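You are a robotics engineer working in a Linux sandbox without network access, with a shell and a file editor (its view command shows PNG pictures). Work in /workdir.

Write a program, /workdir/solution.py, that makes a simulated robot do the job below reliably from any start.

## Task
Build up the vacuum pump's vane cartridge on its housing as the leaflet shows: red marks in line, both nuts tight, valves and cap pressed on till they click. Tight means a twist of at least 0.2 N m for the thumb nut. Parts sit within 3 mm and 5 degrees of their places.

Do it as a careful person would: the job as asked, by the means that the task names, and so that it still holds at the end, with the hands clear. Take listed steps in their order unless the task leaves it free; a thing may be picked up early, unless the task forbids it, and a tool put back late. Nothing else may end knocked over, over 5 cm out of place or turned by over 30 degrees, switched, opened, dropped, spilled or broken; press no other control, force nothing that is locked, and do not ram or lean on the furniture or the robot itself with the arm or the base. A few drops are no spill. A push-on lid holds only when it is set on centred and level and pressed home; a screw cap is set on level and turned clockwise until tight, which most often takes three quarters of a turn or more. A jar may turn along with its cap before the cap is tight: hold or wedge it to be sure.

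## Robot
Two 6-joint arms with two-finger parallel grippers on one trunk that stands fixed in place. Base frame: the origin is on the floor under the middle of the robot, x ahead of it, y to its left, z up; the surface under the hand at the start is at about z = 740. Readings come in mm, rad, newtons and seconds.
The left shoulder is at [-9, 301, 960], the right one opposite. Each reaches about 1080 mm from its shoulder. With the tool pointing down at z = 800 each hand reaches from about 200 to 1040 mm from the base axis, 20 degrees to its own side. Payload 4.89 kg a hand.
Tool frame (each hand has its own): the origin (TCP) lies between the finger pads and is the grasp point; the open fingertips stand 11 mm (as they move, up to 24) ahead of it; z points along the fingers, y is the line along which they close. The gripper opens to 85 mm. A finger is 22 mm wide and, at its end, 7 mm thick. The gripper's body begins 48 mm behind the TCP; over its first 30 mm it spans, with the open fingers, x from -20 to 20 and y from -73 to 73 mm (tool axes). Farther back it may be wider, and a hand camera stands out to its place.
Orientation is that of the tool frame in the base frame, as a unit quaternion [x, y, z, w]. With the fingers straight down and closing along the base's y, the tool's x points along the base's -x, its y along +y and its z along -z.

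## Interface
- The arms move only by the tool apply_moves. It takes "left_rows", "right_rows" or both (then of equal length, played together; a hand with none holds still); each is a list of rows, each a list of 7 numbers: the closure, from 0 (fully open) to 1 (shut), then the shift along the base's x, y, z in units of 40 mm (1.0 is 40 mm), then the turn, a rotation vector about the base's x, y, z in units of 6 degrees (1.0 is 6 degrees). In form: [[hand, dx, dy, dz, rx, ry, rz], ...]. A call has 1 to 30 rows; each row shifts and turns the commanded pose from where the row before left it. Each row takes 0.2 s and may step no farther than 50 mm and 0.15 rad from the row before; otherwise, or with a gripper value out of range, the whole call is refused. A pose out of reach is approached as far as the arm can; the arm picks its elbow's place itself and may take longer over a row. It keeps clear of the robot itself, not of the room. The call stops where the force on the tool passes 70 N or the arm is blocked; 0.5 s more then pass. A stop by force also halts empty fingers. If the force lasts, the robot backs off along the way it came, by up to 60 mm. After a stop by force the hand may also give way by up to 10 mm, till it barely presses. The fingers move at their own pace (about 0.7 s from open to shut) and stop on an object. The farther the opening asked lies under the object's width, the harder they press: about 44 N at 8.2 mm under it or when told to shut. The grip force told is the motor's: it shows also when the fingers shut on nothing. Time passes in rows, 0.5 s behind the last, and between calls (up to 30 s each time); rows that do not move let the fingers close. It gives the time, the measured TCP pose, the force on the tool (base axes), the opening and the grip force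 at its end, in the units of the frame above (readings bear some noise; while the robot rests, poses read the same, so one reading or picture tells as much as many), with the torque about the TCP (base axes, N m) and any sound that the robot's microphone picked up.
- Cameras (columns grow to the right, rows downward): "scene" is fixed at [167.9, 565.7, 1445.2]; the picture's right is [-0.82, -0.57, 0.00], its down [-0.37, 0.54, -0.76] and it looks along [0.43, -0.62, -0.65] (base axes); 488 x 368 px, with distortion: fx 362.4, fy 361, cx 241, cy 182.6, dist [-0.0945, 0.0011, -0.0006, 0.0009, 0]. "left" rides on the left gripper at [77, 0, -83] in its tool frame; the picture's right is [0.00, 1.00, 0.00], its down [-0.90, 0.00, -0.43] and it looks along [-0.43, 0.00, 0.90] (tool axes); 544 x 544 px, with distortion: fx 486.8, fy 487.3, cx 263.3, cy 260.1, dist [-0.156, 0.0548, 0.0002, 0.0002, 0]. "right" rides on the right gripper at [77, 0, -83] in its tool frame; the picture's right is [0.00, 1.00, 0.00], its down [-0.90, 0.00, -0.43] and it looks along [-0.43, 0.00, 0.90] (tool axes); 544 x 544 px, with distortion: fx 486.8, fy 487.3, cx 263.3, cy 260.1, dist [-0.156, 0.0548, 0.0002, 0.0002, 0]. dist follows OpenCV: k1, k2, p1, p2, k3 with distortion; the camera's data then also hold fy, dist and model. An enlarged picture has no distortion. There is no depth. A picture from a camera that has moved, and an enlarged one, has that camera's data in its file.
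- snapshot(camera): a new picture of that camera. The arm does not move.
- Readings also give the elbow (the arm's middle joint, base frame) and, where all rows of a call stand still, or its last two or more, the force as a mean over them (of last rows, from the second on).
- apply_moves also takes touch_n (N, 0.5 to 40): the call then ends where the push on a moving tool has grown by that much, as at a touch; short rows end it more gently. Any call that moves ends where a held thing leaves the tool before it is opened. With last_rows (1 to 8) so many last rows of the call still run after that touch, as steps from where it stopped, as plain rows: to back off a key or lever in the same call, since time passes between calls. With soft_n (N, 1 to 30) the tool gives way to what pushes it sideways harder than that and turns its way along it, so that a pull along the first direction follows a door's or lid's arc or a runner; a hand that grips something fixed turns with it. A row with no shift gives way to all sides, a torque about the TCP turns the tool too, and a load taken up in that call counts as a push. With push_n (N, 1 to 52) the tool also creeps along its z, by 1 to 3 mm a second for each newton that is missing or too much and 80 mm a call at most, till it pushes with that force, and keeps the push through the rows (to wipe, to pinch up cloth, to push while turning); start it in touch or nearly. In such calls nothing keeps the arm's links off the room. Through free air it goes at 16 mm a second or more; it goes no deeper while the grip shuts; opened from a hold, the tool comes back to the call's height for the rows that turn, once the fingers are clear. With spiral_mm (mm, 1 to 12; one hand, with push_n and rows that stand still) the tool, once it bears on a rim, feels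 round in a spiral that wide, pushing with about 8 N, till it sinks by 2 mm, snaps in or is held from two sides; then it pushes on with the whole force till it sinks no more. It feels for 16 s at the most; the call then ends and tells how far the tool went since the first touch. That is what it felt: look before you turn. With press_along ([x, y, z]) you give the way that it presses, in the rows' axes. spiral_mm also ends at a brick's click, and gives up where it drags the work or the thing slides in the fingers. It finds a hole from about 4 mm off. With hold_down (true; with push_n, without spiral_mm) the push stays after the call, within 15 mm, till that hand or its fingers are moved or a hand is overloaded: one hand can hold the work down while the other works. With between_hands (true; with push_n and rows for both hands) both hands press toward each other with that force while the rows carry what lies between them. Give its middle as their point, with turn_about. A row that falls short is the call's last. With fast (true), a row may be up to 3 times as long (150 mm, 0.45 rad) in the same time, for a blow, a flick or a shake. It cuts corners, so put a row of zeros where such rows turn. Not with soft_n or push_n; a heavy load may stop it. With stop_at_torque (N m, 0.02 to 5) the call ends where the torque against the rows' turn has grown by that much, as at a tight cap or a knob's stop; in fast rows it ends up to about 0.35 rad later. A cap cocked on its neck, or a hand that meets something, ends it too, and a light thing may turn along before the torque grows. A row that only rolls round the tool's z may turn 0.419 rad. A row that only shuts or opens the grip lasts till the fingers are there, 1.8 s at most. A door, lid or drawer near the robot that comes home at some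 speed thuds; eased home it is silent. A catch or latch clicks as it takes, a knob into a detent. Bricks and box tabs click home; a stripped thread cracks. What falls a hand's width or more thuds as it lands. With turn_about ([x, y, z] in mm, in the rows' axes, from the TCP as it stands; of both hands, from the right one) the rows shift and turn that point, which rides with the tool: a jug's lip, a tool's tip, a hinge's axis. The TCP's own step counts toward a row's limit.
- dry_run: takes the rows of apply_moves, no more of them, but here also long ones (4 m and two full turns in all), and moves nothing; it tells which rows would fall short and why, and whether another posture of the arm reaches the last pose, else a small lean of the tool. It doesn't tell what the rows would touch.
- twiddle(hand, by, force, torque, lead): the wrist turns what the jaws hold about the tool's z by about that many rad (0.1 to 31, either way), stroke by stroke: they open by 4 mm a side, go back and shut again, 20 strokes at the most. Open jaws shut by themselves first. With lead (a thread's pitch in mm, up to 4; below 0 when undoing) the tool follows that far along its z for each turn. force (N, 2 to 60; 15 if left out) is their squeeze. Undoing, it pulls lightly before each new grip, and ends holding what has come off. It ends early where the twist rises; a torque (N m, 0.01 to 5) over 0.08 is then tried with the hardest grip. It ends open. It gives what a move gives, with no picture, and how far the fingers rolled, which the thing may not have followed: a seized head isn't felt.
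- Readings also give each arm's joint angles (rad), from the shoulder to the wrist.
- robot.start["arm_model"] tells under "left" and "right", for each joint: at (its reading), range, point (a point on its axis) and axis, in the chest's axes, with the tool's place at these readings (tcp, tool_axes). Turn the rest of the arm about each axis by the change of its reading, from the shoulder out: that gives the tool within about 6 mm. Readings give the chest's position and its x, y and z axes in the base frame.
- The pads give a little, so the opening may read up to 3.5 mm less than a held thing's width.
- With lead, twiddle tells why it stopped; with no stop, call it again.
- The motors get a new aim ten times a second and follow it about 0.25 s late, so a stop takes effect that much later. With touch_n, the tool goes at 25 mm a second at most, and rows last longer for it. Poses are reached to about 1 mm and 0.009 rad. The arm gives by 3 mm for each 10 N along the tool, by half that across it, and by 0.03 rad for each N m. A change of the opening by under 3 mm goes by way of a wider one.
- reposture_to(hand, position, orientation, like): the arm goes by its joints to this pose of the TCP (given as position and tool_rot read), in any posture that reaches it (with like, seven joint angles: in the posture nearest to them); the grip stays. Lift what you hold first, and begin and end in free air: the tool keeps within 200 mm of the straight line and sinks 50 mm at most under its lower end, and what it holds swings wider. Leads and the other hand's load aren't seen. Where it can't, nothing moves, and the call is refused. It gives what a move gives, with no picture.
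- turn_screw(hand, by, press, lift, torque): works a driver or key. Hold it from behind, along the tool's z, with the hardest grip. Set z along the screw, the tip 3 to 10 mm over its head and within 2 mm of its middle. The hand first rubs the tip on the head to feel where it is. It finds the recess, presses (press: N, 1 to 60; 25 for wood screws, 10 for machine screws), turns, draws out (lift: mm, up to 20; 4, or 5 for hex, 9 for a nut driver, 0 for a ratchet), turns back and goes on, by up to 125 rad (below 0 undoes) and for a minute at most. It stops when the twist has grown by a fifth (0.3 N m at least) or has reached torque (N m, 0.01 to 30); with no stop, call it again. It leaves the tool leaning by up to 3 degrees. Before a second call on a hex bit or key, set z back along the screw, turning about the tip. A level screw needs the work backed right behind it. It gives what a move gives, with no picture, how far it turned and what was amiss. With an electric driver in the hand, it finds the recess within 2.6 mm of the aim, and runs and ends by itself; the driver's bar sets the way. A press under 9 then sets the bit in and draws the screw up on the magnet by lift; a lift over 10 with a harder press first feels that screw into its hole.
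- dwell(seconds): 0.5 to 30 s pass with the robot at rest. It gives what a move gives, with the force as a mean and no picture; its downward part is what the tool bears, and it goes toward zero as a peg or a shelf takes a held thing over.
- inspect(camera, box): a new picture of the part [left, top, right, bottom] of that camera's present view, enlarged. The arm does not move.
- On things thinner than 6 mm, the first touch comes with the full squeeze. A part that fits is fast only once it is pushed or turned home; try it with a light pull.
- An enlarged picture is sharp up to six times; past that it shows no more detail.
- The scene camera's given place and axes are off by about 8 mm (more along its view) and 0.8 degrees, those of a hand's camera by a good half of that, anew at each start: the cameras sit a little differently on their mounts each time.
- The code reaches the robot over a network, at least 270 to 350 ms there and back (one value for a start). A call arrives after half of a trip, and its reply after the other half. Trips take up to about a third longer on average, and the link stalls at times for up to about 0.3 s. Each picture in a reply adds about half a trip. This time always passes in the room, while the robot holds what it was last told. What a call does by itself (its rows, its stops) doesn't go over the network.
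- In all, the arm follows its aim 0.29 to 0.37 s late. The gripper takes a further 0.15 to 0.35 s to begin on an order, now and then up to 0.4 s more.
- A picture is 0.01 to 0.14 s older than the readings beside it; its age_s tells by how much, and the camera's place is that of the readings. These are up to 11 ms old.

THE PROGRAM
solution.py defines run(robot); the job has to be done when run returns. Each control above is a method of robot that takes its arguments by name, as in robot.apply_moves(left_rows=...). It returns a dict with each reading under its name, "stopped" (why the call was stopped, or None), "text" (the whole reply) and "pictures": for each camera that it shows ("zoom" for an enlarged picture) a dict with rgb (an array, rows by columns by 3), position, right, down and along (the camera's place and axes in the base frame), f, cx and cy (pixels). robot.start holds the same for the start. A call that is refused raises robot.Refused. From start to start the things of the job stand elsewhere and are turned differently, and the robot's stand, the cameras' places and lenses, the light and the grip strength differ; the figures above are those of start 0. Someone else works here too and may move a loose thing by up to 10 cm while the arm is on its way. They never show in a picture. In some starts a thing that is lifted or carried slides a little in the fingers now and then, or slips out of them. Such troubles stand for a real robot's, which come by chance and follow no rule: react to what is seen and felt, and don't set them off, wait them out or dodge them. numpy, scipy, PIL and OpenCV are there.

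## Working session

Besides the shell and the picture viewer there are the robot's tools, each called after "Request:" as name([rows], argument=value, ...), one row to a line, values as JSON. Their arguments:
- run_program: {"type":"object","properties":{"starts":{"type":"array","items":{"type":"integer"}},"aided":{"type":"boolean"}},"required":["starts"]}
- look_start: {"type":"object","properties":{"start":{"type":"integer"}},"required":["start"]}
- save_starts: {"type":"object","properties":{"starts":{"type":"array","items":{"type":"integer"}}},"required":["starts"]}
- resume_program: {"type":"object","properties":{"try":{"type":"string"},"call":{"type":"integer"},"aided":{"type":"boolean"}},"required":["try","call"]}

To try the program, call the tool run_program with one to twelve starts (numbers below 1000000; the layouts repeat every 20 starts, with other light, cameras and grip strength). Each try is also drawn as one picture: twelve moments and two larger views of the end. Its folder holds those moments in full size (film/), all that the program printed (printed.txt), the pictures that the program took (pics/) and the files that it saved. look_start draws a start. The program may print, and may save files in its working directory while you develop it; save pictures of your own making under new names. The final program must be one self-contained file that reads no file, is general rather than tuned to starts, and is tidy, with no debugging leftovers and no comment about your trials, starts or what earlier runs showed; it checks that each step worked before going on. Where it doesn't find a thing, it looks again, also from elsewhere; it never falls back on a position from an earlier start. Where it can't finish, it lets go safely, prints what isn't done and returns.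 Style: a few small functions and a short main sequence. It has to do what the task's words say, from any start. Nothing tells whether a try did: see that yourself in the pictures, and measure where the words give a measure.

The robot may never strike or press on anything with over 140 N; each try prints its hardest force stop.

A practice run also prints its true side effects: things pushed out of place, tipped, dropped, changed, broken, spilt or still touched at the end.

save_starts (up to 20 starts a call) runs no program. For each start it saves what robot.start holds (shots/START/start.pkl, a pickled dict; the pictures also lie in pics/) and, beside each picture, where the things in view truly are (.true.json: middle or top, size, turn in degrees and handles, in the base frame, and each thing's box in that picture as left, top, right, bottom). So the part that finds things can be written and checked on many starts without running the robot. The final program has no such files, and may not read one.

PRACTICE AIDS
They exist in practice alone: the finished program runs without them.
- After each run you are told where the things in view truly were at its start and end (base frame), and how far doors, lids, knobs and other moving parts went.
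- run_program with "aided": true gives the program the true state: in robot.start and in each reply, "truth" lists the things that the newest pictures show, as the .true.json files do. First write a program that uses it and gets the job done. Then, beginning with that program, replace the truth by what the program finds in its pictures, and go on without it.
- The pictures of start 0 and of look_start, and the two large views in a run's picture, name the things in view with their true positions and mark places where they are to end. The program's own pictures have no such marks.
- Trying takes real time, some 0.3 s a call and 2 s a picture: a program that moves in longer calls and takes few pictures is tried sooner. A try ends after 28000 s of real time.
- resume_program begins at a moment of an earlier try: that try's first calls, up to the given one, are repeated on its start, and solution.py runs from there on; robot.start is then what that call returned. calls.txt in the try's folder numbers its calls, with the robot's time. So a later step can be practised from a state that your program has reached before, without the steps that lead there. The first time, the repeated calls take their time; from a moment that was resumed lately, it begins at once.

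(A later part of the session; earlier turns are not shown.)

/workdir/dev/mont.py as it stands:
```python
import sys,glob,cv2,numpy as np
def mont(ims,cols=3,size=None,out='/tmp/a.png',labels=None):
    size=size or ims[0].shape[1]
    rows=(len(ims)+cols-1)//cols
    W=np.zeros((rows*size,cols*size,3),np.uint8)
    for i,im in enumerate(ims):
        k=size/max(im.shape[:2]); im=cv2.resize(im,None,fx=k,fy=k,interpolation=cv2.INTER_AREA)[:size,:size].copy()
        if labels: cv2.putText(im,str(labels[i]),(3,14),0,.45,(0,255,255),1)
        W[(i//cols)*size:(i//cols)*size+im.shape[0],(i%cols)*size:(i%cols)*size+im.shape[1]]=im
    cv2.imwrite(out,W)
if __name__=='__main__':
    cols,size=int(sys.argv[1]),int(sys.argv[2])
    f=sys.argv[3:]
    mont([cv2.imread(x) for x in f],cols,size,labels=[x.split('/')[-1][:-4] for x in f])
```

```bash
cd /workdir && cat src/f_job.py
```

```text
# ---------------------------------------------------------------- the job

STEPS = [
    Step(SEAL, 0, 0, -9, (SHAFT_TOP, 0), 0),
    Step(TALL_ROTOR, 0, 0, 0, (SHAFT_TOP,)),
    Step(TALL_STATOR, 0, 0, 0, (STUD_TOP,)),
    *[Step(TALL_VANE, x, 0, 0, (24,), 24) for x in (-14.4, 14.4)],
    Step(MIDDLE_PLATE, 0, 0, 24, (STUD_TOP,)),
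    Step(SHORT_ROTOR, 0, 0, 34, (SHAFT_TOP,)),
    Step(SHORT_STATOR, 0, 0, 34, (STUD_TOP,)),
    *[Step(SHORT_VANE, x, 0, 34, (50,), 50) for x in (-14.4, 14.4)],
    Step(COVER, 0, 0, 50, (STUD_TOP,)),
    *[Step(DOWEL, x, y, -11.8, (62,), 62) for x, y in DOWEL_HOLES],
    *[Step(COLLAR, x, y, 62, (STUD_TOP,)) for x, y in STUDS],
    *[Step(NUT, x, y, 72, (STUD_TOP,), finish="screw") for x, y in STUDS],
    Step(CAP, 0, 0, 62, (67,), finish="click"),
    *[Step(VALVE, x, y, 62, (68.3,), finish="click") for x, y in NIPPLES],
]

SURVEY = {"right": [(450, -170, 0, 10), (450, -370, -10, 10), (450, -370, -65, 0), (600, -370, -45, 0),
                    (730, -340, -15, 0), (610, -220, 0, 10), (760, -170, 0, 10), (760, -20, 0, 10)],
          "left": [(450, 250, 0, 10), (450, 40, 0, 10), (600, 90, 0, 10), (600, 280, 0, 10), (730, 210, 10, 0)]}
BENCH_HEIGHT = 740.0
ATTEMPTS = 12
SEATED = 2.2       # how far over its seat a part may seem to be when it is home
THREAD = 6.0       # how far over its seat a nut meets the thread
NUT_TORQUE, TIGHT = 0.35, 0.27  # N m: the twist asked for, and the least that is accepted


def survey_poses(arm, offset):
    return [pose(x - offset, y, 1080 - offset, yaw, pitch) @ DOWN for x, y, yaw, pitch in SURVEY[arm.side]]


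class Job:
    def __init__(self, robot):
        self.robot, self.arms = robot, [Arm(robot, "right"), Arm(robot, "left")]
        self.bench, self.arm, self.todo = None, self.arms[1], list(STEPS)
        self.site = self.arm.tool  # where a part was last taken from

    # ---- getting about

    def use(self, arm):
        """Send the other arm to its rest before this one works."""
        if self.arm is not arm:
            self.travel(self.arm.rest)
        self.arm = arm

    def above(self, tool):
        """The pose over this one at which the hand and its load clear the studs."""
        hang = max(25, np.linalg.norm(self.arm.held.pose[:3, 3])) if self.arm.held else 25
        return raised(tool, max(0, self.bench.housing[2, 3] + STUD_TOP + 14 + hang - tool[2, 3]))

    def refuge(self, tool):
        """The nearest upright pose at which the hand may turn, clear of the leaflet and the wall."""
        x, y, z = tool[:3, 3]
        x, y = min(x, self.bench.housing[0, 3] + 40 + 0.5 * (z - 900)), max(y, self.bench.walls[1].pose[1, 3] + 320)
        return pose(x, y, z, self.arm.twist(tool) - self.arm.twist(pose(x, y, z) @ DOWN)) @ DOWN

    def travel(self, goal):
        arm = self.arm
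        if self.bench is None:
            return arm.move(goal)
        start, end = self.above(arm.tool), self.above(goal)
        if apart(start, end) < 15 and np.linalg.norm(turn_between(start, end)) < 10:
            return arm.move(goal)
        return arm.move(start, self.refuge(start), self.refuge(end), end, goal)

    def look_from(self, arm, tool):
        self.use(arm)
        arm.opening = FULL_OPENING
        self.travel(tool)
        return arm.snapshot()

    # ---- finding things

    def calibrate(self, guess):
        """Look at the housing from several sides, to learn its pose and the camera's mount."""
        arm, point, views = self.arm, guess[:3, 3], []
        ahead = -arm.twist(pose(*point) @ DOWN)
        level = [pose(*point + 130 * UP, ahead + turn) @ DOWN for turn in (-80, 80)]
        for tool in (aimed(point, 250, ahead, 12), level[0], aimed(point, 250, ahead, -20, 55),
                     aimed(point, 250, ahead, -20, -55), level[1]):
            arm.move(tool)
            views.append(arm.close_up(point + 10 * UP, 85))
        found = calibrate(views, guess)
        say(arm.side, "housing", found.pose[:3, 3], heading(found.pose), found.score)
        if found.score < 0.5:
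            raise Trouble(f"the {arm.side} camera does not make out the housing")
        arm.housing = found.pose
        return views

    def map_bench(self, offset):
        right, left = self.arms
        views = [self.look_from(right, tool) for tool in survey_poses(right, offset)]
        found = strongest([part for view in views for part in housings(view, BENCH_HEIGHT)])
        if not found:
            raise Trouble("the housing is not in sight")
        close = self.calibrate(found[0].pose)
        views += [self.look_from(left, tool) for tool in survey_poses(left, offset)]
        close += self.calibrate(right.housing)
        self.bench = Bench(right.housing, views)
        for view in views + close:
            self.bench.observe(view, self.wanted())
        for view in close:
            if self.lacks(SHORT_VANE):
                self.bench.search_top(view, self.bench.flange, [SHORT_VANE])
        say("parts", [(p.kind.name, int(p.pose[0, 3]), int(p.pose[1, 3]), round(float(p.score), 2)) for p in self.bench.parts])

    def explore(self):
        """Map the bench; where that fails, once more from other places."""
        try:
            self.map_bench(0)
        except Trouble as trouble:
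            print(f"{trouble}; looking again")
            self.map_bench(40)

    def wanted(self):
        return [step.kind for step in self.todo]

    def nearest(self, point):
        """Take the arm into use that looks best at a point."""
        self.use(self.arms[int(point[1] > 100)])
        return self.arm

    def vantage(self, part, yaws, *tools):
        """Of some tool poses and those that look at a part from some sides, the first with a good view."""
        aims = [self.refuge(self.above(aimed(part.pose[:3, 3], 230, yaw))) for yaw in yaws]
        return max([*tools, *filter(self.arm.reaches, aims)], default=None,
                   key=lambda tool: min(0.7, self.bench.visible(part, tool)))

    def examine(self, part, radius):
        """See from three sides how a part lies that is thought to be within a radius of some pose."""
        arm, bench, views = self.nearest(part.middle), self.bench, []
        for yaws in ((-90, -130, -50), (0, -25, 25), (90, 130, 50)):
            if (tool := self.vantage(part, yaws)) is not None:
                arm.opening = FULL_OPENING
                self.travel(tool)
                views.append(arm.close_up(part.middle, max(part.size[0], part.size[3] / 2) + radius + 10))
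        seen = bench.make_out(views, part.kind.upright, part.middle, radius, part) if views else replace(part, score=0)
        say("examined", part.kind.name, part.middle, radius, seen.kind.size[3], seen.middle, round(leaning(seen.pose)), seen.score, views=views, parts=[seen], ctx=(self, part, radius))
        bench.forget(part, doubt=seen.score < 0.55)
        if seen.score >= 0.55:
            bench.keep([seen := replace(seen, score=max(seen.score, 0.7))])
        return seen if seen in bench.parts else None

    def lookouts(self, kind):
        """Arms and poses to look from: round the hand and its last pick, at unknown things, everywhere."""
        unknown = [thing.pose for thing in self.bench.clutter if thing.pose[1, 3] < 340
                   and abs(max(thing.size[:2]) - max(kind.size[0], kind.height / 2)) < 12]
        spots = [(self.arm.tool, (0,)), (self.site, (0, 80, -80)), *[(spot, (0,)) for spot in unknown],
                 (self.bench.housing, (0, 80, -80))]
        for spot, yaws in spots:
            arm = self.nearest(spot[:3, 3])
            yield from ((arm, self.refuge(aimed([*spot[:2, 3], self.bench.z], 350, yaw))) for yaw in yaws)
        for offset in (0, 40):
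            for arm in sorted(self.arms, key=lambda arm: arm is not self.arm):
                yield from ((arm, tool) for tool in survey_poses(arm, offset))

    def search(self, view, kind):
        """Go over a picture for a kind in any posture, enlarging the fixtures and what has its colour."""
        arm, bench, clues = self.arm, self.bench, []
        bench.upset.add(kind)
        bench.observe(view, self.wanted())
        say("search", kind.name, [(p.kind.size, p.pose[:3, 3].round(), round(float(p.score), 2)) for p in bench.parts_of(kind)], np.array(bench.clues(view, kind)).round().tolist(), view=view, parts=bench.parts)
        for spot in bench.clues(view, kind) * self.lacks(kind):
            clues += bench.clues(arm.close_up(spot, max(kind.size[0], kind.height / 2) + 22), kind)[:1]
        for fixture, supports in ((bench.rack, [bench.rack]), (bench.flange, [bench.flange, bench.top()])):
            if self.lacks(kind) and (kind is DOWEL or not clues) and bench.in_view(view, fixture):
                close = arm.close_up(apply(fixture.pose, 25 * UP), fixture.size[0] + 25)
                if kind is DOWEL and fixture is bench.rack:
                    bench.keep(bench.racked_pins(close))
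                    clues += [pin.middle for pin in bench.empty_sleeves() if not bench.doubted(kind, pin.middle)]
                for support in supports * (not clues):
                    bench.search_top(close, support, [kind, *FALLEN.get(kind, [])])
                say("search", kind.name, [(p.kind.size, p.pose[:3, 3].round(), round(float(p.score), 2)) for p in bench.parts_of(kind)], view=close, parts=bench.parts)
        shape = FALLEN[kind][0] if kind is DOWEL else kind
        for spot in clues:
            if self.lacks(kind):
                self.examine(Part(shape, pose(*spot - shape.height / 2 * UP)), 8 + shape.size[0] / 2)

    def lacks(self, kind):
        return len(self.bench.parts_of(kind)) < self.wanted().count(kind)

    def locate(self, kind):
        """The next part of a kind to take; if too few are known, they are searched for first."""
        for _ in range(2):
            bench, lookouts = self.bench, self.lookouts(kind)
            while self.lacks(kind) and (lookout := next(lookouts, None)):
                self.search(self.look_from(*lookout), kind)
            if bench.parts_of(kind):
                return max(bench.parts_of(kind), key=lambda part: part.score + overlap(part, bench.top()))
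            bench.doubts = []
        raise Missing(f"no {kind.name} can be found")

    # ---- planning

    def seat(self, arm, step):
        """A step's pose as an arm sees it; the vanes go where their rotor's slots are."""
        frame = self.bench.rotor if step.kind in (TALL_VANE, SHORT_VANE) and step.gates else np.eye(4)
        return arm.housing @ frame @ pose(step.x, step.y, step.z)

    def asides(self, kind, part=None):
        """Places in the open where a part can be set down, to be gripped anew."""
        bench = self.bench
        if kind is DOWEL:
            spots = [apply(inverse(bench.housing), pin.pose[:3, 3]) for pin in bench.empty_sleeves()]
            return [Step(kind, x, y, z, (z + SLEEVE_DEPTH,), z + SLEEVE_DEPTH) for x, y, z in spots]
        return [Step(kind, x, y, -HOUSING_HEIGHT, (), period=180 * bool(kind.righted), gap=12)
                for x, y in bench.free_spots(kind, part)]

    def plan(self, part, step):
        """An arm, a grip and where it takes the part: to its place if possible, else a stage nearer."""
        kind, ways = part.kind, [(partial(plain_grips, part.kind, False), self.asides(part.kind, part))]
        if kind.righted:
            ways.insert(0, (partial(turning_grips, kind), [step] * (step.kind is DOWEL) + self.asides(kind.righted, part)))
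        elif kind is DOWEL or not part.tilted:
            ways.insert(0, (partial(plain_grips, kind, True), [step]))
        arms = sorted(self.arms, key=lambda arm: np.linalg.norm(part.pose[:3, 3] - arm.base) + 130 * (arm.side == "left"))
        for batches, goals in ways:
            for goal, arm in product(goals, arms):
                if grip := best_grip(arm, part, batches(), self.bench, goal, self.seat(arm, goal)):
                    return arm, grip, goal
        return min(arms, key=lambda arm: not in_reach(arm, raised(pose(*part.pose[:3, 3]) @ DOWN, 40))), None, None

    # ---- taking a part

    def revisit(self, part, step):
        """A part as it lies now, since it may have been moved or knocked over; None if it is gone."""
        if step.kind in self.bench.upset and not part.sunk:
            return self.examine(part, 8)
        arm, grip, _ = self.plan(part, step)
        self.use(arm)
        upright = grip and leaning(grip.pose) < 5
        hover = self.above(grip.tool(part.pose)) if upright else self.refuge(self.above(aimed(part.pose[:3, 3], 230, 0)))
        self.bench.observe(self.look_from(arm, hover), self.wanted())
        return min(self.bench.parts_of(step.kind), key=lambda other: apart(other.pose, part.pose), default=None)

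    def fetch(self, step):
        """Take up a part for a step; gives where it is to go, or None if it had to be freed first."""
        part = self.revisit(self.locate(step.kind), step)
        if part is None:
            raise Trouble(f"the {step.kind.name} is no longer there")
        arm, grip, goal = self.plan(part, step)
        say("plan", part.kind.size, part.pose[:3, 3], heading(part.pose), arm.side, grip and ("turn" if grip.turned else "plain"), "direct" if goal is step else goal and (goal.x, goal.y))
        self.use(arm)
        self.site = part.pose
        if grip:
            self.pick(part, grip)
        else:
            self.drag(part)
        return goal

    def look_closely(self, part, *tools):
        """A part's exact pose, seen from a given pose or a better one; a fallen part's is known already."""
        arm, kind = self.arm, part.kind
        guess = raised(part.pose, arm.housing[2, 3] - self.bench.housing[2, 3])
        if kind.righted or part.tilted:
            return guess
        tool = self.vantage(part, (0, 45, -45, 90, -90, 130, -130), *tools)
        if not any(tool is given for given in tools):
            arm.opening = FULL_OPENING
        self.travel(tool)
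        view = arm.close_up(apply(guess, max(0.7 * kind.height, kind.height - 12) * UP), kind.size[0] + 16)
        seen = refind(view, kind.above(max(part.sunk - 1, kind.height - 36)), guess, 4, 6 if kind.period else 0)
        say("look", kind.name, kind.size[3], arm.side, part.pose[:3, 3], seen.pose[:3, 3] - guess[:3, 3], seen.score, view=view, parts=[seen])
        for family in FAMILIES[:2]:
            if kind in family:
                rival = identify(view, sorted(family, key=lambda other: other is not kind), seen.pose)
                if rival.score > max(0.5, seen.score + 0.1):
                    self.bench.forget(part)
                    self.bench.keep([rival])
                    raise Trouble(f"the {kind.name} is not as it seemed to be")
        if seen.score < 0.42:
            self.bench.forget(part, doubt=True)
            raise Trouble(f"the {kind.name} is not where it seemed to be")
        return seen.pose

    def pick(self, part, grip):
        arm, kind = self.arm, part.kind
        clear = kind.height + 3 - apply(inverse(grip.pose), [(x, 0, 24) for x in (-11, 11)])[:, 2].min()
        gap, pads, arm.opening = grip.opened - grip.width, 20 * UP, grip.opened
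        place = self.look_closely(part, raised(grip.tool(part.pose), clear + 18))
        tool, over = grip.tool(place), grip.tool(place @ pose(z=clear))
        if arm.opening != grip.opened or kind.righted or part.tilted:
            arm.opening = grip.opened
            self.travel(raised(over, 18))
        room = min(clearances(arm, [tool], grip.points(gap), self.bench.around(part))[0], gap / 2)
        arm.settle(over, pads, np.clip(room - 2, 0.7, 20))
        arm.move(raised(tool, -2 * (kind.height < 6)), pace=4, touch_n=5)
        if arm.tool[2, 3] - tool[2, 3] > 2.5:
            self.bench.bumps += [post(pose(*apply(arm.tool, (0, side * (grip.opened / 2 + 3), 24))), 0, 0, 3, 0) for side in (-1, 1)]
            raise Trouble(f"the fingers met something beside the {kind.name}")
        if kind.height > 6:
            arm.settle(tool, pads, 0.8 if abs(grip.pose[0, 3]) > 2 or kind.bite < 7 else 1.6)
        slip = apply(inverse(arm.tool) @ tool, pads) - pads
        arm.set_fingers(grip.width - 10)
        self.bench.forget(part, doubt=not grip.fits(arm.width))
        say("gripped", arm.width, "room", room, "grip", grip.pose[:3, 3], round(leaning(grip.pose)), grip.opened, "slip", slip)
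        if not grip.fits(arm.width):
            raise Trouble(f"the fingers missed the {kind.name}")
        arm.held = replace(grip.carried, pose=nudged(grip.carried.pose, slip * [1, 0, 1]))

    def drag(self, part):
        """Slide a part that is too hemmed in to grip out into the open."""
        arm = self.arm
        way = best_drag(arm, part, self.bench.obstacles(but=part))
        if way is None:
            self.bench.forget(part, doubt=True)
            raise Trouble(f"there is no room to take the {part.kind.name}")
        tool, shift = way
        say("drag", part.kind.name, part.pose[:3, 3], tool[:3, 3], shift)
        tool = nudged(tool, self.look_closely(part)[:3, 3] - part.pose[:3, 3])
        self.bench.forget(part, doubt=True)
        arm.opening = 0.0
        self.travel(raised(tool, 30))
        arm.settle(raised(tool, 16), 20 * UP, 0.8)
        arm.lower(tool[2, 3] - 3, 3)
        arm.move(nudged(arm.tool, shift), pace=3, push_n=6)
        say("dragged", arm.tool[:3, 3] - tool[:3, 3])
        arm.move(self.above(arm.tool))

    # ---- setting a part on

    def measure_grip(self):
        """See how the part sits in the fingers, for it may have slid."""
        arm, grip = self.arm, self.arm.held
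        kind, swing = grip.kind, 2.0 if grip.kind is DOWEL else 0.5
        view = arm.close_up(apply(arm.tool @ grip.pose, kind.height / 2 * UP), max(kind.size[0], kind.height / 2.5) + 14)
        expected, pads = view.tool @ grip.pose, apply(inverse(grip.pose), 20 * UP)
        steady = fit([view], kind, expected, (0.4, 0.3, 0.3, swing / 2, swing, 0.4), 1.5 * swing + 0.5, view.tool, pads)
        slid = max((fit([view], kind, raised(expected, -depth), (1, 0.3, 2, swing / 2, 2, 0.5), swing + 1, view.tool, pads)
                    for depth in (2, 4, 6, 8)), key=lambda part: part.score)
        seen = slid if slid.score > max(0.5, steady.score + 0.12) else steady
        say("in hand", arm.width, *[w for p in (steady, slid) for w in ((inverse(view.tool) @ p.pose)[:3, 3] - grip.pose[:3, 3], turn_between(grip.pose, inverse(view.tool) @ p.pose), p.score)], "SLID" * int(seen is slid), view=view, parts=[seen, Part(kind, expected)])
        if seen is slid or (kind is DOWEL and seen.score > 0.4):
            arm.held = replace(grip, pose=inverse(view.tool) @ seen.pose)

    def bring(self, step):
        """Carry the held part over its seat and line it up with what guides it; gives the seat."""
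        arm = self.arm
        _, seat = best_setting(arm, arm.held, step, self.seat(arm, step), self.bench.obstacles())
        if seat is None:
            raise Trouble(f"the place for the {step.kind.name} is out of reach")
        self.travel(self.above(arm.held.tool(seat)))
        self.measure_grip()
        if not step.gates:
            arm.move(arm.held.tool(raised(seat, 32)))
        for gate in step.gates:
            tool = arm.held.tool(raised(seat, gate + 3 - step.z))
            arm.move(tool, pace=5, touch_n=6)
            if arm.tool[2, 3] - tool[2, 3] > 3:
                say("stopped before gate", arm.tool[2, 3] - tool[2, 3])
                break
            arm.settle(tool, arm.held.pose[:3, 3], 0.65)
            say("off by", apply(arm.tool, arm.held.pose[:3, 3]) - apply(tool, arm.held.pose[:3, 3]), turn_between(tool, arm.tool))
        return seat

    def sink(self, step, seat):
        """Lower the held part, and wiggle it where it catches; gives how far it stays short."""
        arm = self.arm
        goal = arm.held.tool(raised(seat, arm.held.lift(step.surface - step.z) + THREAD * (step.finish == "screw")))
        arm.lower(goal[2, 3] - 2, 6)
        say("lowered", arm.tool[2, 3] - goal[2, 3])
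        for radius, twist in ((1.6, 0), (2.4, 0.8), (3.2, 0.8)):
            if arm.tool[2, 3] - goal[2, 3] > SEATED and step.gates:
                arm.wiggle(goal[:2, 3], radius, twist * bool(step.kind.period))
                say("wiggled", arm.tool[:3, 3] - goal[:3, 3], turn_between(goal, arm.tool))
        return arm.tool[2, 3] - goal[2, 3]

    def press(self, clicks):
        """Press the held part till it has clicked."""
        arm = self.arm
        for force in (22, 34, 46):
            if arm.clicks == clicks:
                arm.move(raised(arm.tool, -force / 3 - 3), pace=2, touch_n=force)
                say("pressed", force, arm.tool[2, 3], arm.clicks - clicks)
        return arm.clicks > clicks

    def screw(self):
        """Turn the held nut down till it is tight."""
        arm = self.arm
        for _ in range(4):
            reply = arm.note(self.robot.twiddle(hand=arm.side, by=31, force=15, torque=NUT_TORQUE, lead=1.0))
            arm.held, arm.opening = None, arm.width
            say("twiddled", arm.tool[2, 3], reply["stopped"], reply.get("fingers rolled"))
            if reply["stopped"]:
                slipped_at = re.search(r"about ([\d.]+) N m", reply["stopped"])
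                return float(slipped_at[1]) > TIGHT if slipped_at else "rose to the torque" in reply["stopped"]
        return False

    def tamp(self, seat):
        """Press the seal flush with the fingertips, as it may have cocked on its pocket's rim."""
        arm = self.arm
        arm.move(raised(arm.tool, 10))
        arm.set_fingers(16)
        flush = arm.housing[2, 3] + tip_ahead(16)
        arm.lower(flush - 2, 8)
        say("tamped", arm.tool[2, 3] - flush)
        if arm.tool[2, 3] > flush + 1.8:
            arm.wiggle(seat[:2, 3], 1.2, 0)
            say("wiggled", arm.tool[2, 3] - flush)

    def put(self, step):
        """Set the held part at a place and let go; tells whether it was felt to be home."""
        arm, clicks, entry = self.arm, self.arm.clicks, max(step.gates, default=step.z + 8)
        margin = 15 if step.kind is DOWEL else 3

        def caught():
            part = arm.tool @ arm.held.pose
            return apart(part, self.seat(arm, step)) < 4 and part[2, 3] - arm.housing[2, 3] < entry - margin

        for _ in range(3):
            seat = arm.tool @ arm.held.pose if caught() else self.bring(step)
            home = self.sink(step, raised(seat, self.seat(arm, step)[2, 3] - seat[2, 3])) < SEATED
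            if home or (caught() and not step.finish):
                break
            arm.move(self.above(arm.tool))
        else:
            raise Trouble(f"the {step.kind.name} will not go into its place")
        if step.finish:
            home = self.screw() if step.finish == "screw" else self.press(clicks)
        if arm.held:
            arm.set_fingers(arm.held.width + step.gap)
        if step is STEPS[0]:
            self.tamp(seat)
        arm.move(self.above(arm.tool))
        if step not in self.todo:
            place = raised(seat, self.bench.housing[2, 3] + step.z - seat[2, 3])
            self.bench.parts.append(Part(step.kind, place, 1.0, step.surface - step.z))
        return home

    # ---- checking

    def check(self, step, felt):
        """Look at a step's place; a part that is there but not home goes back on the map."""
        arm, bench, seat = self.arm, self.bench, self.seat(self.arm, step)
        arm.opening = FULL_OPENING
        self.travel(self.above(aimed(apply(arm.housing, 40 * UP), 190, 0, -6)))
        view = arm.close_up(apply(arm.housing, (step.z + min(step.kind.height, 74)) * UP), 62)
        seen = find_over(view, step.kind, seat, max(step.gates) - step.z + 2)
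        height = seen.pose[2, 3] - seat[2, 3]
        say("check", step.kind.name, felt, (inverse(seat) @ seen.pose)[:3, 3], turn_between(seat, seen.pose)[2], seen.score, view=view, parts=[seen, Part(seen.kind, seat)])
        there = seen.score > 0.5 and height > -SEATED and shows_colour(view, seen)
        proud = there and height > SEATED + 0.6
        if not proud and (shows_colour(view, Part(step.kind, seat)) if felt else there and not step.finish):
            bench.add(Part(step.kind, bench.housing @ inverse(arm.housing) @ seat))
            bench.watch_rotor(view, arm.housing)
            say("rotor", bench.rotor[:2, 3], heading(bench.rotor))
            return True
        if there:
            place = bench.housing @ inverse(arm.housing) @ seen.pose
            bench.parts.append(Part(step.kind, place, 1.0, max(0, step.surface - step.z - height)))
        return False

    def recover(self, step):
        """Get the hand clear and empty; tells whether the part has come to its place after all."""
        arm = self.arm
        say("recover", arm.tool[:3, 3], arm.width)
        if not arm.held:
            arm.set_fingers(max(arm.opening, arm.width + 5))
        arm.move(self.above(arm.tool))
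        if arm.held:
            self.set_aside()
            return False
        return apart(arm.tool, self.bench.housing) < 70 and self.check(step, False)

    def set_aside(self):
        arm, solids = self.arm, self.bench.obstacles()
        goals = self.asides(arm.held.kind)
        if not goals:
            raise Trouble(f"there is no place to set down the {arm.held.kind.name}")
        self.put(max(goals, key=lambda goal: min(3, best_setting(arm, arm.held, goal, self.seat(arm, goal), solids)[0])))

    def complete(self, step):
        """Do one step, with as many fresh tries as it takes, within reason."""
        troubled, self.bench.bumps, self.bench.doubts = False, [], []
        for _ in range(ATTEMPTS):
            try:
                if troubled and self.recover(step):
                    return
                troubled, goal = False, self.fetch(step)
                if goal is step and self.check(step, self.put(step)):
                    return
                if goal not in (step, None):
                    self.put(goal)
            except Trouble as trouble:
                print(trouble)
                self.bench.upset.add(step.kind)
                troubled = True
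        raise Trouble(f"the {step.kind.name} could not be set in its place")

    def withdraw(self):
        """Set down whatever is still held and take the hand away."""
        with suppress(Trouble, self.robot.Refused):
            if self.arm.held:
                self.set_aside()
        with suppress(Trouble, self.robot.Refused):
            self.travel(self.arm.rest)


def run(robot):
    job = Job(robot)
    try:
        job.explore()
        while job.todo:
            checkpoint(job)
            job.complete(job.todo[0])
            job.todo.pop(0)
    except (Trouble, Missing, robot.Refused) as reason:
        print(f"Stopped, as {reason}. Not done: {', '.join(kind.name for kind in job.wanted())}.")
    job.withdraw()
```

```bash
cd /workdir && cat dev/debug.py dev/lib.py dev/log.sh dev/harness.py
```

```text
# ---- dev only
import pickle, time, re, traceback, sys, base64, zlib
np.set_printoptions(precision=2, suppress=True, linewidth=200)
_N, _CALLS, _T, _SPY = [0], [0], [0.0], []
_KINDS = [SEAL, TALL_ROTOR, SHORT_ROTOR, TALL_STATOR, SHORT_STATOR, TALL_VANE, SHORT_VANE, MIDDLE_PLATE, COVER, DOWEL, COLLAR, NUT, CAP, VALVE, HOUSING, RACK]
_KINDS += [f for k in _KINDS for f in FALLEN.get(k, [])]
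def _kid(kind): return next(i for i, k in enumerate(_KINDS) if k.name == kind.name and k.size == kind.size and np.allclose(k.turn, kind.turn))
def say(*words, view=None, parts=(), views=(), ctx=None):
    tag = ""
    if ctx:
        job, part, radius = ctx; tag = f"[e{_CALLS[0]}]"
        pickle.dump(dict(bench={k: _pack(v) for k, v in vars(job.bench).items()}, part=_pack(part), index=next((i for i, p in enumerate(job.bench.parts) if p is part), None), radius=radius, seen=_pack(parts[0]), truth=_SPY[0].truth,
                         views=[(v.picture, v.camera.error, v.camera.scale, v.camera.offset, v.camera.wood) for v in views]), open(f"e{_CALLS[0]:04d}.pkl", "wb"))
        tag += " T:" + str([(t["centre"], t.get("tilt")) for t in _SPY[0].truth or [] if t["name"] == words[1]])
    if view is not None:
        _N[0] += 1; tag = f"[v{_N[0]}]"
        im = view.rgb[..., ::-1].copy()
        for p in (parts if words[0] == "search" else parts[:1]):
            e = moved(p.kind.edges, p.pose); e = e[showing(e, view.pose[:3, 3])]
            for u in view.project(e[:, 0]):
                if abs(u).max() < 2000: cv2.circle(im, (int(u[0] * 8), int(u[1] * 8)), 6, (0, 255, 0), -1, cv2.LINE_AA, 3)
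        cv2.imwrite(f"v{_N[0]:03d}.jpg", im)
        pickle.dump((words[0], view.picture, view.camera.error, view.camera.scale, view.camera.offset, view.camera.wood, [(_kid(p.kind), p.pose, p.score) for p in parts], _SPY[0].truth), open(f"v{_N[0]:03d}.pkl", "wb"))
        if _SPY[0].truth and words[0] in ("check", "search"):
            tag += " T:" + str([(t["centre"], t.get("tilt")) for t in _SPY[0].truth if t["name"] == words[1]])
    print(f"c{_CALLS[0]} {_T[0]:.0f}s", *[f"{w:.2f}" if isinstance(w, float) else w for w in words], tag, flush=True)
_view_init = View.__init__
def _init(self, picture, camera):
    _view_init(self, picture, camera); self.picture = dict(picture)
View.__init__ = _init
def _pack(x):
    if isinstance(x, Part): return ("P", _kid(x.kind), x.pose, float(x.score), x.sunk)
    if isinstance(x, Solid): return ("S", x.pose, x.size)
    if isinstance(x, Grip): return ("G", _kid(x.kind), x.pose, x.width, x.opened)
    if isinstance(x, set): return ("K", [_kid(k) for k in x])
    if isinstance(x, list): return [_pack(v) for v in x]
    if isinstance(x, tuple) and isinstance(x[0], Kind): return ("D", _kid(x[0]), x[1])
    return x
def _unpack(x):
    if isinstance(x, list): return [_unpack(v) for v in x]
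    if isinstance(x, tuple) and isinstance(x[0], str):
        return {"P": lambda k, *r: Part(_KINDS[k], *r), "S": Solid, "G": lambda k, *r: Grip(_KINDS[k], *r), "D": lambda k, at: (_KINDS[k], at), "K": lambda l: {_KINDS[k] for k in l}}[x[0]](*x[1:])
    return x
def checkpoint(job):
    state = dict(bench={k: _pack(v) for k, v in vars(job.bench).items()}, todo=len(job.todo), arm=job.arms.index(job.arm),
                 arms=[(dict(vars(a.camera), offsets=a.camera.offsets[-9:]), a.housing, a.opening, _pack(a.held), {k: (v if k != "rgb" else [0] * len(v)) for k, v in a.lens.items()}, a.base) for a in job.arms])
    pickle.dump(state, open(f"state_{_CALLS[0]:04d}.pkl", "wb"))
    if job.todo and not job.arm.held: say("== step", len(STEPS) - len(job.todo), job.todo[0].kind.name)
def restore(job, state):
    job.bench = Bench.__new__(Bench); vars(job.bench).update({k: _unpack(v) for k, v in state["bench"].items()})
    job.todo, job.arm = STEPS[len(STEPS) - state["todo"]:], job.arms[state["arm"]]
    for a, (cam, a.housing, a.opening, held, a.lens, a.base) in zip(job.arms, state["arms"]):
        vars(a.camera).update(cam); a.held = _unpack(held)
class _Spy:
    def __init__(s, robot): s.r = robot; s.start = robot.start; s.Refused = robot.Refused; s.truth = None; _SPY.append(s)
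    def __getattr__(s, name):
        def call(**a):
            _CALLS[0] += 1
            r = getattr(s.r, name)(**a)
            _T[0] = r.get("t", _T[0])
            heard = [(k, v) for k, v in r.items() if "sound" in k or "heard" in k]
            if (r.get("stopped") and "as much as was asked" not in r["stopped"]) or heard: say("  !", name, (r.get("stopped") or "")[:110], heard)
            if r.get("truth"): s.truth = r["truth"]
            return r
        return call
STATE = None
_run = run
def run(robot):
    t = time.process_time()
    if STATE:
        robot.start["pictures"] = {"left": None, "right": None}
        def explore(job): restore(job, pickle.loads(zlib.decompress(base64.b64decode(STATE)))); resumed(job)
        Job.explore = explore
    try: _run(_Spy(robot))
    except Exception: traceback.print_exc(file=sys.stdout)
    say("cpu", time.process_time() - t)
    print("." * 1100)
def resumed(job): pass
import glob,pickle,json,sys,time
sys.path.insert(0,'/workdir/dev')
from mont import mont
for _f in sorted(glob.glob('/workdir/src/*.py'))+['/workdir/dev/debug.py']: exec(compile(open(_f).read(),_f,'exec'))
def say(*a,**k): pass
def draw(view,parts,label=True):
    im=view.rgb[...,::-1].copy()
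    for p in parts:
        e=moved(p.kind.edges,p.pose); e=e[showing(e,view.pose[:3,3])]
        for u in view.project(e[:,0]):
            if abs(u).max()<3000: cv2.circle(im,(int(u[0]*8),int(u[1]*8)),4,(0,255,0),-1,cv2.LINE_AA,3)
        u=view.project(p.pose[:3,3])
        if label and abs(u).max()<3000: cv2.putText(im,f'{p.kind.name[:9]} {p.score:.2f}',(int(u[0])+8,int(u[1])-8),0,.4,(0,0,255),1)
    return im
def survey_log(d):
    L=pickle.load(open(d+'/log.pkl','rb')); C={'left':Camera(),'right':Camera()}
    for p in L: p['v']=C[p['h']].view(p,p['tool'][0])
    T={(t['name'],*t['centre']):t for p in L if p.get('truth') for t in p['truth']}
    return L,C,list(T.values())
def calibrated_log(d,close=False):
    L,C,T=survey_log(d); c=pickle.load(open('/workdir/dev/cal.pkl','rb'))[d]
    for h in C: C[h].error,C[h].scale=c[h][:2]
    if close: return [p['v'] for p in L if p['tag']!='survey']
    return [p['v'] for p in L if p['tag']=='survey'],T,c['H']
KINDS={k.name:k for k in _KINDS if not k.righted}
def loadv(f):
    label,pic,err,scale,off,wood,parts=pickle.load(open(f,'rb'))[:7]
    c=Camera(); c.error,c.scale,c.offset,c.wood=err,scale,off,wood
    return label,View(pic,c),[Part(KINDS[n] if isinstance(n,str) else _KINDS[n],p,s) for n,p,s in parts]
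class FakeRobot:
    class Refused(Exception): pass
    def __init__(s,k=0): s.start=pickle.load(open(f'/workdir/shots/{k}/start.pkl','rb'))
def load_job(f):
    j=Job(FakeRobot()); restore(j,pickle.load(open(f,'rb'))); return j
def loadpic(f):
    p=json.load(open(f[:-4]+'.json')); p['rgb']=cv2.imread(f)[...,::-1].copy(); return p
def replay_views(d):
    fs=[f for f in sorted(glob.glob(d+'/pics/*.png')) if not f.split('/')[-1].startswith('000')][:23]
    C=[Camera(),Camera()]
    return [View(loadpic(f),C[i>=13]) for i,f in enumerate(fs)]
def truth_of(k):
    import os
    T={}
    for f in glob.glob(f'/workdir/shots/{k%20}/pics/*.true.json'):
        j=json.load(open(f))
        for t in (j if isinstance(j,list) else j.get('things',[])): T[(t['name'],*t['centre'])]=t
    return list(T.values())
#!/bin/sh
# dev/log.sh RUN START FROMCALL TOCALL : compact log, repeated search lines folded
awk -v a=$3 -v b=$4 '{ if ($1 ~ /^c[0-9]+$/) n=substr($1,2)+0; if (n>=a && n<=b) { if ($3=="search") { k=$0; sub(/^c[0-9]+ [0-9]+s /,"",k); sub(/\[v[0-9]+\].*/,"",k); if (k==last) next; last=k } else last=""; print } }' runs/$1_start$2/printed.txt | sed -e 's/array//g; s/np.float64//g; s/  */ /g' | cut -c1-${5:-210}

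# ---- dev only: drop parts on purpose and try to stand them up again
def _truth(name):
    return [(t["centre"], t.get("tilt")) for t in (_SPY[0].truth or []) if t["name"] == name]
def _drop(job, step, rng):
    arm = job.arm
    _, seat = best_setting(arm, arm.held, step, job.seat(arm, step), job.bench.obstacles())
    start, end = job.above(arm.tool), job.above(arm.held.tool(seat))
    rows, at = [], arm.tool
    for p in (start, job.refuge(start), job.refuge(end)):
        if not np.allclose(at, p, rtol=0, atol=[0.02, 0.02, 0.02, 3]): rows += arm.rows(at, p, 45) + [STILL]; at = p
    k = int(rng.integers(2 if step.kind is DOWEL else 1, 6)); rows = (rows + [STILL] * 10)[:k + 2] + [STILL] * 2
    g = [arm.opening] * k + [arm.held.width + 4] * 4
    arm.note(job.robot.apply_moves(**{arm.side + "_rows": [[float(v) for v in (1 - w / FULL_OPENING, *r)] for w, r in zip(g, rows)]}))
    arm.held = None; say("DROPPED", step.kind.name, k, arm.tool[:3, 3])
_real_run = _run
def _run(robot):
    if not robot.start.get("truth"): return _real_run(robot)
    job = Job(robot); job.explore(); b = job.bench
    rng = np.random.default_rng(int(robot.start["left_position"][0] * 10))
    picks = list(rng.permutation(TESTS))
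    for i in picks:
        if _T[0] > LIMIT: break
        step = STEPS[i]; checkpoint(job); say("== TEST", step.kind.name); t0 = _T[0]
        b.built = b.built[:1]
        b.bumps, b.doubts, b.upset = [], [], set()
        job.todo = [s for s in STEPS if s.kind is not step.kind] + [step] * max(1, len(b.parts_of(step.kind)))
        dropped, troubled, result, others = False, False, "FAILED", []
        _pick, _locate = Job.pick, Job.locate
        class Ready(Exception): pass
        def locate(self, kind):
            part = _locate(self, kind)
            mine = [p for p in b.parts_of(kind) if not any(overlap(p, o) for o in others)]
            if dropped and not mine: raise Missing("only its sibling is found")
            return max(mine, key=lambda p: p.score) if dropped else part
        def pick(self, part, grip):
            if dropped and grip.carried.kind is step.kind and not grip.turned and (leaning(grip.pose) < 1 and not part.tilted):
                self.arm.opening = grip.opened; tool = grip.tool(part.pose)
                self.look_closely(part, raised(tool, part.kind.bite + 21)); raise Ready()
            _pick(self, part, grip)
        Job.pick, Job.locate = pick, locate
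        for attempt in range(10):
            try:
                if _T[0] - t0 > 450 or _T[0] > LIMIT + 250: result = "TIMEOUT"; break
                if troubled:
                    if not job.arm.held: job.arm.set_fingers(max(job.arm.opening, job.arm.width + 5))
                    job.arm.move(job.above(job.arm.tool))
                    if job.arm.held: job.set_aside()
                troubled = False
                goal = job.fetch(step)
                if goal and not dropped:
                    others = list(b.parts_of(step.kind)); _drop(job, goal, rng); dropped = troubled = True; b.upset.add(step.kind)
                elif goal is step: say("could go in directly"); job.set_aside()
                elif goal: job.put(goal)
            except Ready: result = "OK"; break
            except Trouble as trouble:
                print(trouble); troubled = True; b.upset.add(step.kind)
            except Missing as trouble:
                result = "MISSING"; break
            except Exception:
                traceback.print_exc(file=sys.stdout); result = "CRASH"; break
        Job.pick, Job.locate = _pick, _locate
        say("RESULT", step.kind.name, result, int(_T[0] - t0), _truth(step.kind.name))
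        try:
            if job.arm.held: job.set_aside()
            job.arm.move(job.above(job.arm.tool))
        except Trouble as trouble: print(trouble)
    job.withdraw()
TESTS, LIMIT = [3, 3, 8, 8, 11, 11, 15, 17, 18, 18], 850
```

```bash
cd /workdir && for d in runs/016_*; do echo == $d; grep -n "SLID" -A4 $d/printed.txt | sed -e 's/  */ /g' | cut -c1-200 | grep -E "SLID|lowered" ; done
```

```text
== runs/016_start100
87:c213 480s in hand 3.90 [-0.53 -0.07 0.16] [ 0.35 -0.24 -0.51] 0.54 [-1.22 0.15 6.46] [-0.04 8.41 -0.02] 0.67 SLID [v28]
89-c217 488s lowered 5.95 
128:c286 659s in hand 3.80 [ 0.58 -0.33 0.35] [ 0.03 0.53 -0.66] 0.35 [-5.61 -0.02 7.53] [ 0.64 -3.96 0.01] 0.66 SLID [v56]
130-c288 664s lowered 11.10 
236:c476 1195s in hand 3.90 [-0.8 0.17 -0.4 ] [ 0.25 -0.66 -0.03] 0.59 [-8.63 0.08 9.37] [0.05 0.89 0.36] 0.75 SLID [v113]
237-c478 1201s lowered -2.97 
250:c511 1303s in hand 3.80 [-0.96 0.02 -0.43] [ 0.1 -1.04 -0.76] 0.49 [-5.16 0.08 4.48] [ 0.18 -6.46 -0.25] 0.62 SLID [v115]
251-c513 1310s lowered -0.89 
== runs/016_start101
== runs/016_start102
50:c146 310s in hand 3.70 [-0.51 0.35 -0.16] [-0.27 -1.19 -0.26] 0.38 [-2.29 -0.85 2.92] [-0.17 -0.38 1.08] 0.70 SLID [v14]
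52-c152 321s lowered 10.72 
== runs/016_start103
== runs/016_start104
== runs/016_start107
103:c236 503s in hand 4.10 [-0.46 -0.47 -0.07] [-0.06 -0.26 0.19] 0.56 [-5.59 -0.5 7.96] [-0.08 -0.54 0.6 ] 0.73 SLID [v31]
105-c242 512s lowered 16.64 
173:c398 962s in hand 3.90 [ 0.86 -0.39 0.44] [ 0.11 -0.29 -0.17] 0.45 [-2.47 0.5 8.21] [-0.05 -9.18 -0.41] 0.63 SLID [v47]
175-c400 966s lowered 22.20 
201:c445 1105s in hand 4.10 [-0.33 -0.47 0.04] [-0.04 -0.21 0.15] 0.57 [-5.46 -0.5 8.02] [-0.07 -0.84 0.56] 0.73 SLID [v52]
203-c450 1114s lowered 15.39 
== runs/016_start109
49:c141 322s in hand 4.20 [-0.65 -0.15 -0.03] [-0.01 0.1 -0.25] 0.57 [-2.81 -0.15 5.69] [-0.05 3.07 0.35] 0.70 SLID [v14]
51-c143 329s lowered 9.98 
== runs/016_start110
158:c339 801s in hand 3.90 [-0.59 0.6 -0.07] [ 0.24 -1.26 -0.39] 0.54 [-4.76 0.66 6.44] [ 0.15 -1.66 -0.31] 0.66 SLID [v42]
159-c341 807s lowered -1.65 
== runs/016_start112
== runs/016_start113
126:c268 645s in hand 12.70 [-0.35 0.08 0.24] [-0.01 1.28 0.09] 0.69 [-1.3 -0. 3.34] [ 0.19 2.5 -0.56] 0.83 SLID [v33]
127-c270 651s lowered -1.13 
== runs/016_start115
108:c253 578s in hand 4.10 [-0.48 -0.45 0.21] [-0.18 0.27 0.48] 0.66 [-4.05 -0.52 5.61] [-0. -0.74 0.87] 0.78 SLID [v33]
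110-c255 584s lowered 5.23 
148:c331 808s in hand 16.20 [-0.48 -0.07 0.29] [-0. 0.04 0.02] 0.43 [1.45 0.05 6.07] [-0.09 0.82 0.37] 0.64 SLID [v41]
149-c333 814s lowered -1.66 
155:c348 857s in hand 15.10 [-0.24 -0.59 -0.01] [-0.08 -0.01 0. ] 0.42 [-1.56 -0.08 9.27] [-0.09 -1.01 0.56] 0.66 SLID [v42]
156-c350 863s lowered -2.58 
162:c365 901s in hand 16.10 [-0.96 -0.03 0.31] [ 0.12 -0.1 -0.26] 0.47 [ 0.42 -0.05 6.34] [-0.15 -2.18 0.52] 0.67 SLID [v43]
163-c367 907s lowered -0.90 
169:c383 946s in hand 15.90 [-0.71 -0.08 0.23] [ 0.06 -0.06 -0.25] 0.43 [ 1.31 -0.04 7.03] [-0.09 -1.05 0.39] 0.63 SLID [v44]
170-c385 952s lowered -1.43 
176:c399 988s in hand 15.40 [0.04 0.36 0.36] [ 0.15 0.08 -0.34] 0.41 [ 0.47 -0.15 12.5 ] [-0.04 -2.43 0.47] 0.64 SLID [v45]
177-c401 994s lowered -3.25 
183:c415 1030s in hand 15.30 [-0.68 0.45 0.22] [ 0.12 -0.07 -0.29] 0.39 [-1.28 -0.14 11.03] [ 0. -1.9 0.23] 0.67 SLID [v46]
184-c417 1036s lowered -2.40 
190:c432 1075s in hand 15.50 [ 0.35 -0.18 0.86] [-0.07 0.04 0.18] 0.38 [ 0.42 -0.1 7.38] [ 0.04 -2.66 0.4 ] 0.68 SLID [v47]
191-c434 1080s lowered -1.66 
== runs/016_start118
93:c226 490s in hand 4.00 [-0.12 -0.32 0.33] [-0.1 0.41 0.19] 0.57 [-3.81 -0.3 5.9 ] [-0.09 1.37 0.59] 0.73 SLID [v28]
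95-c229 496s lowered 11.67 
```

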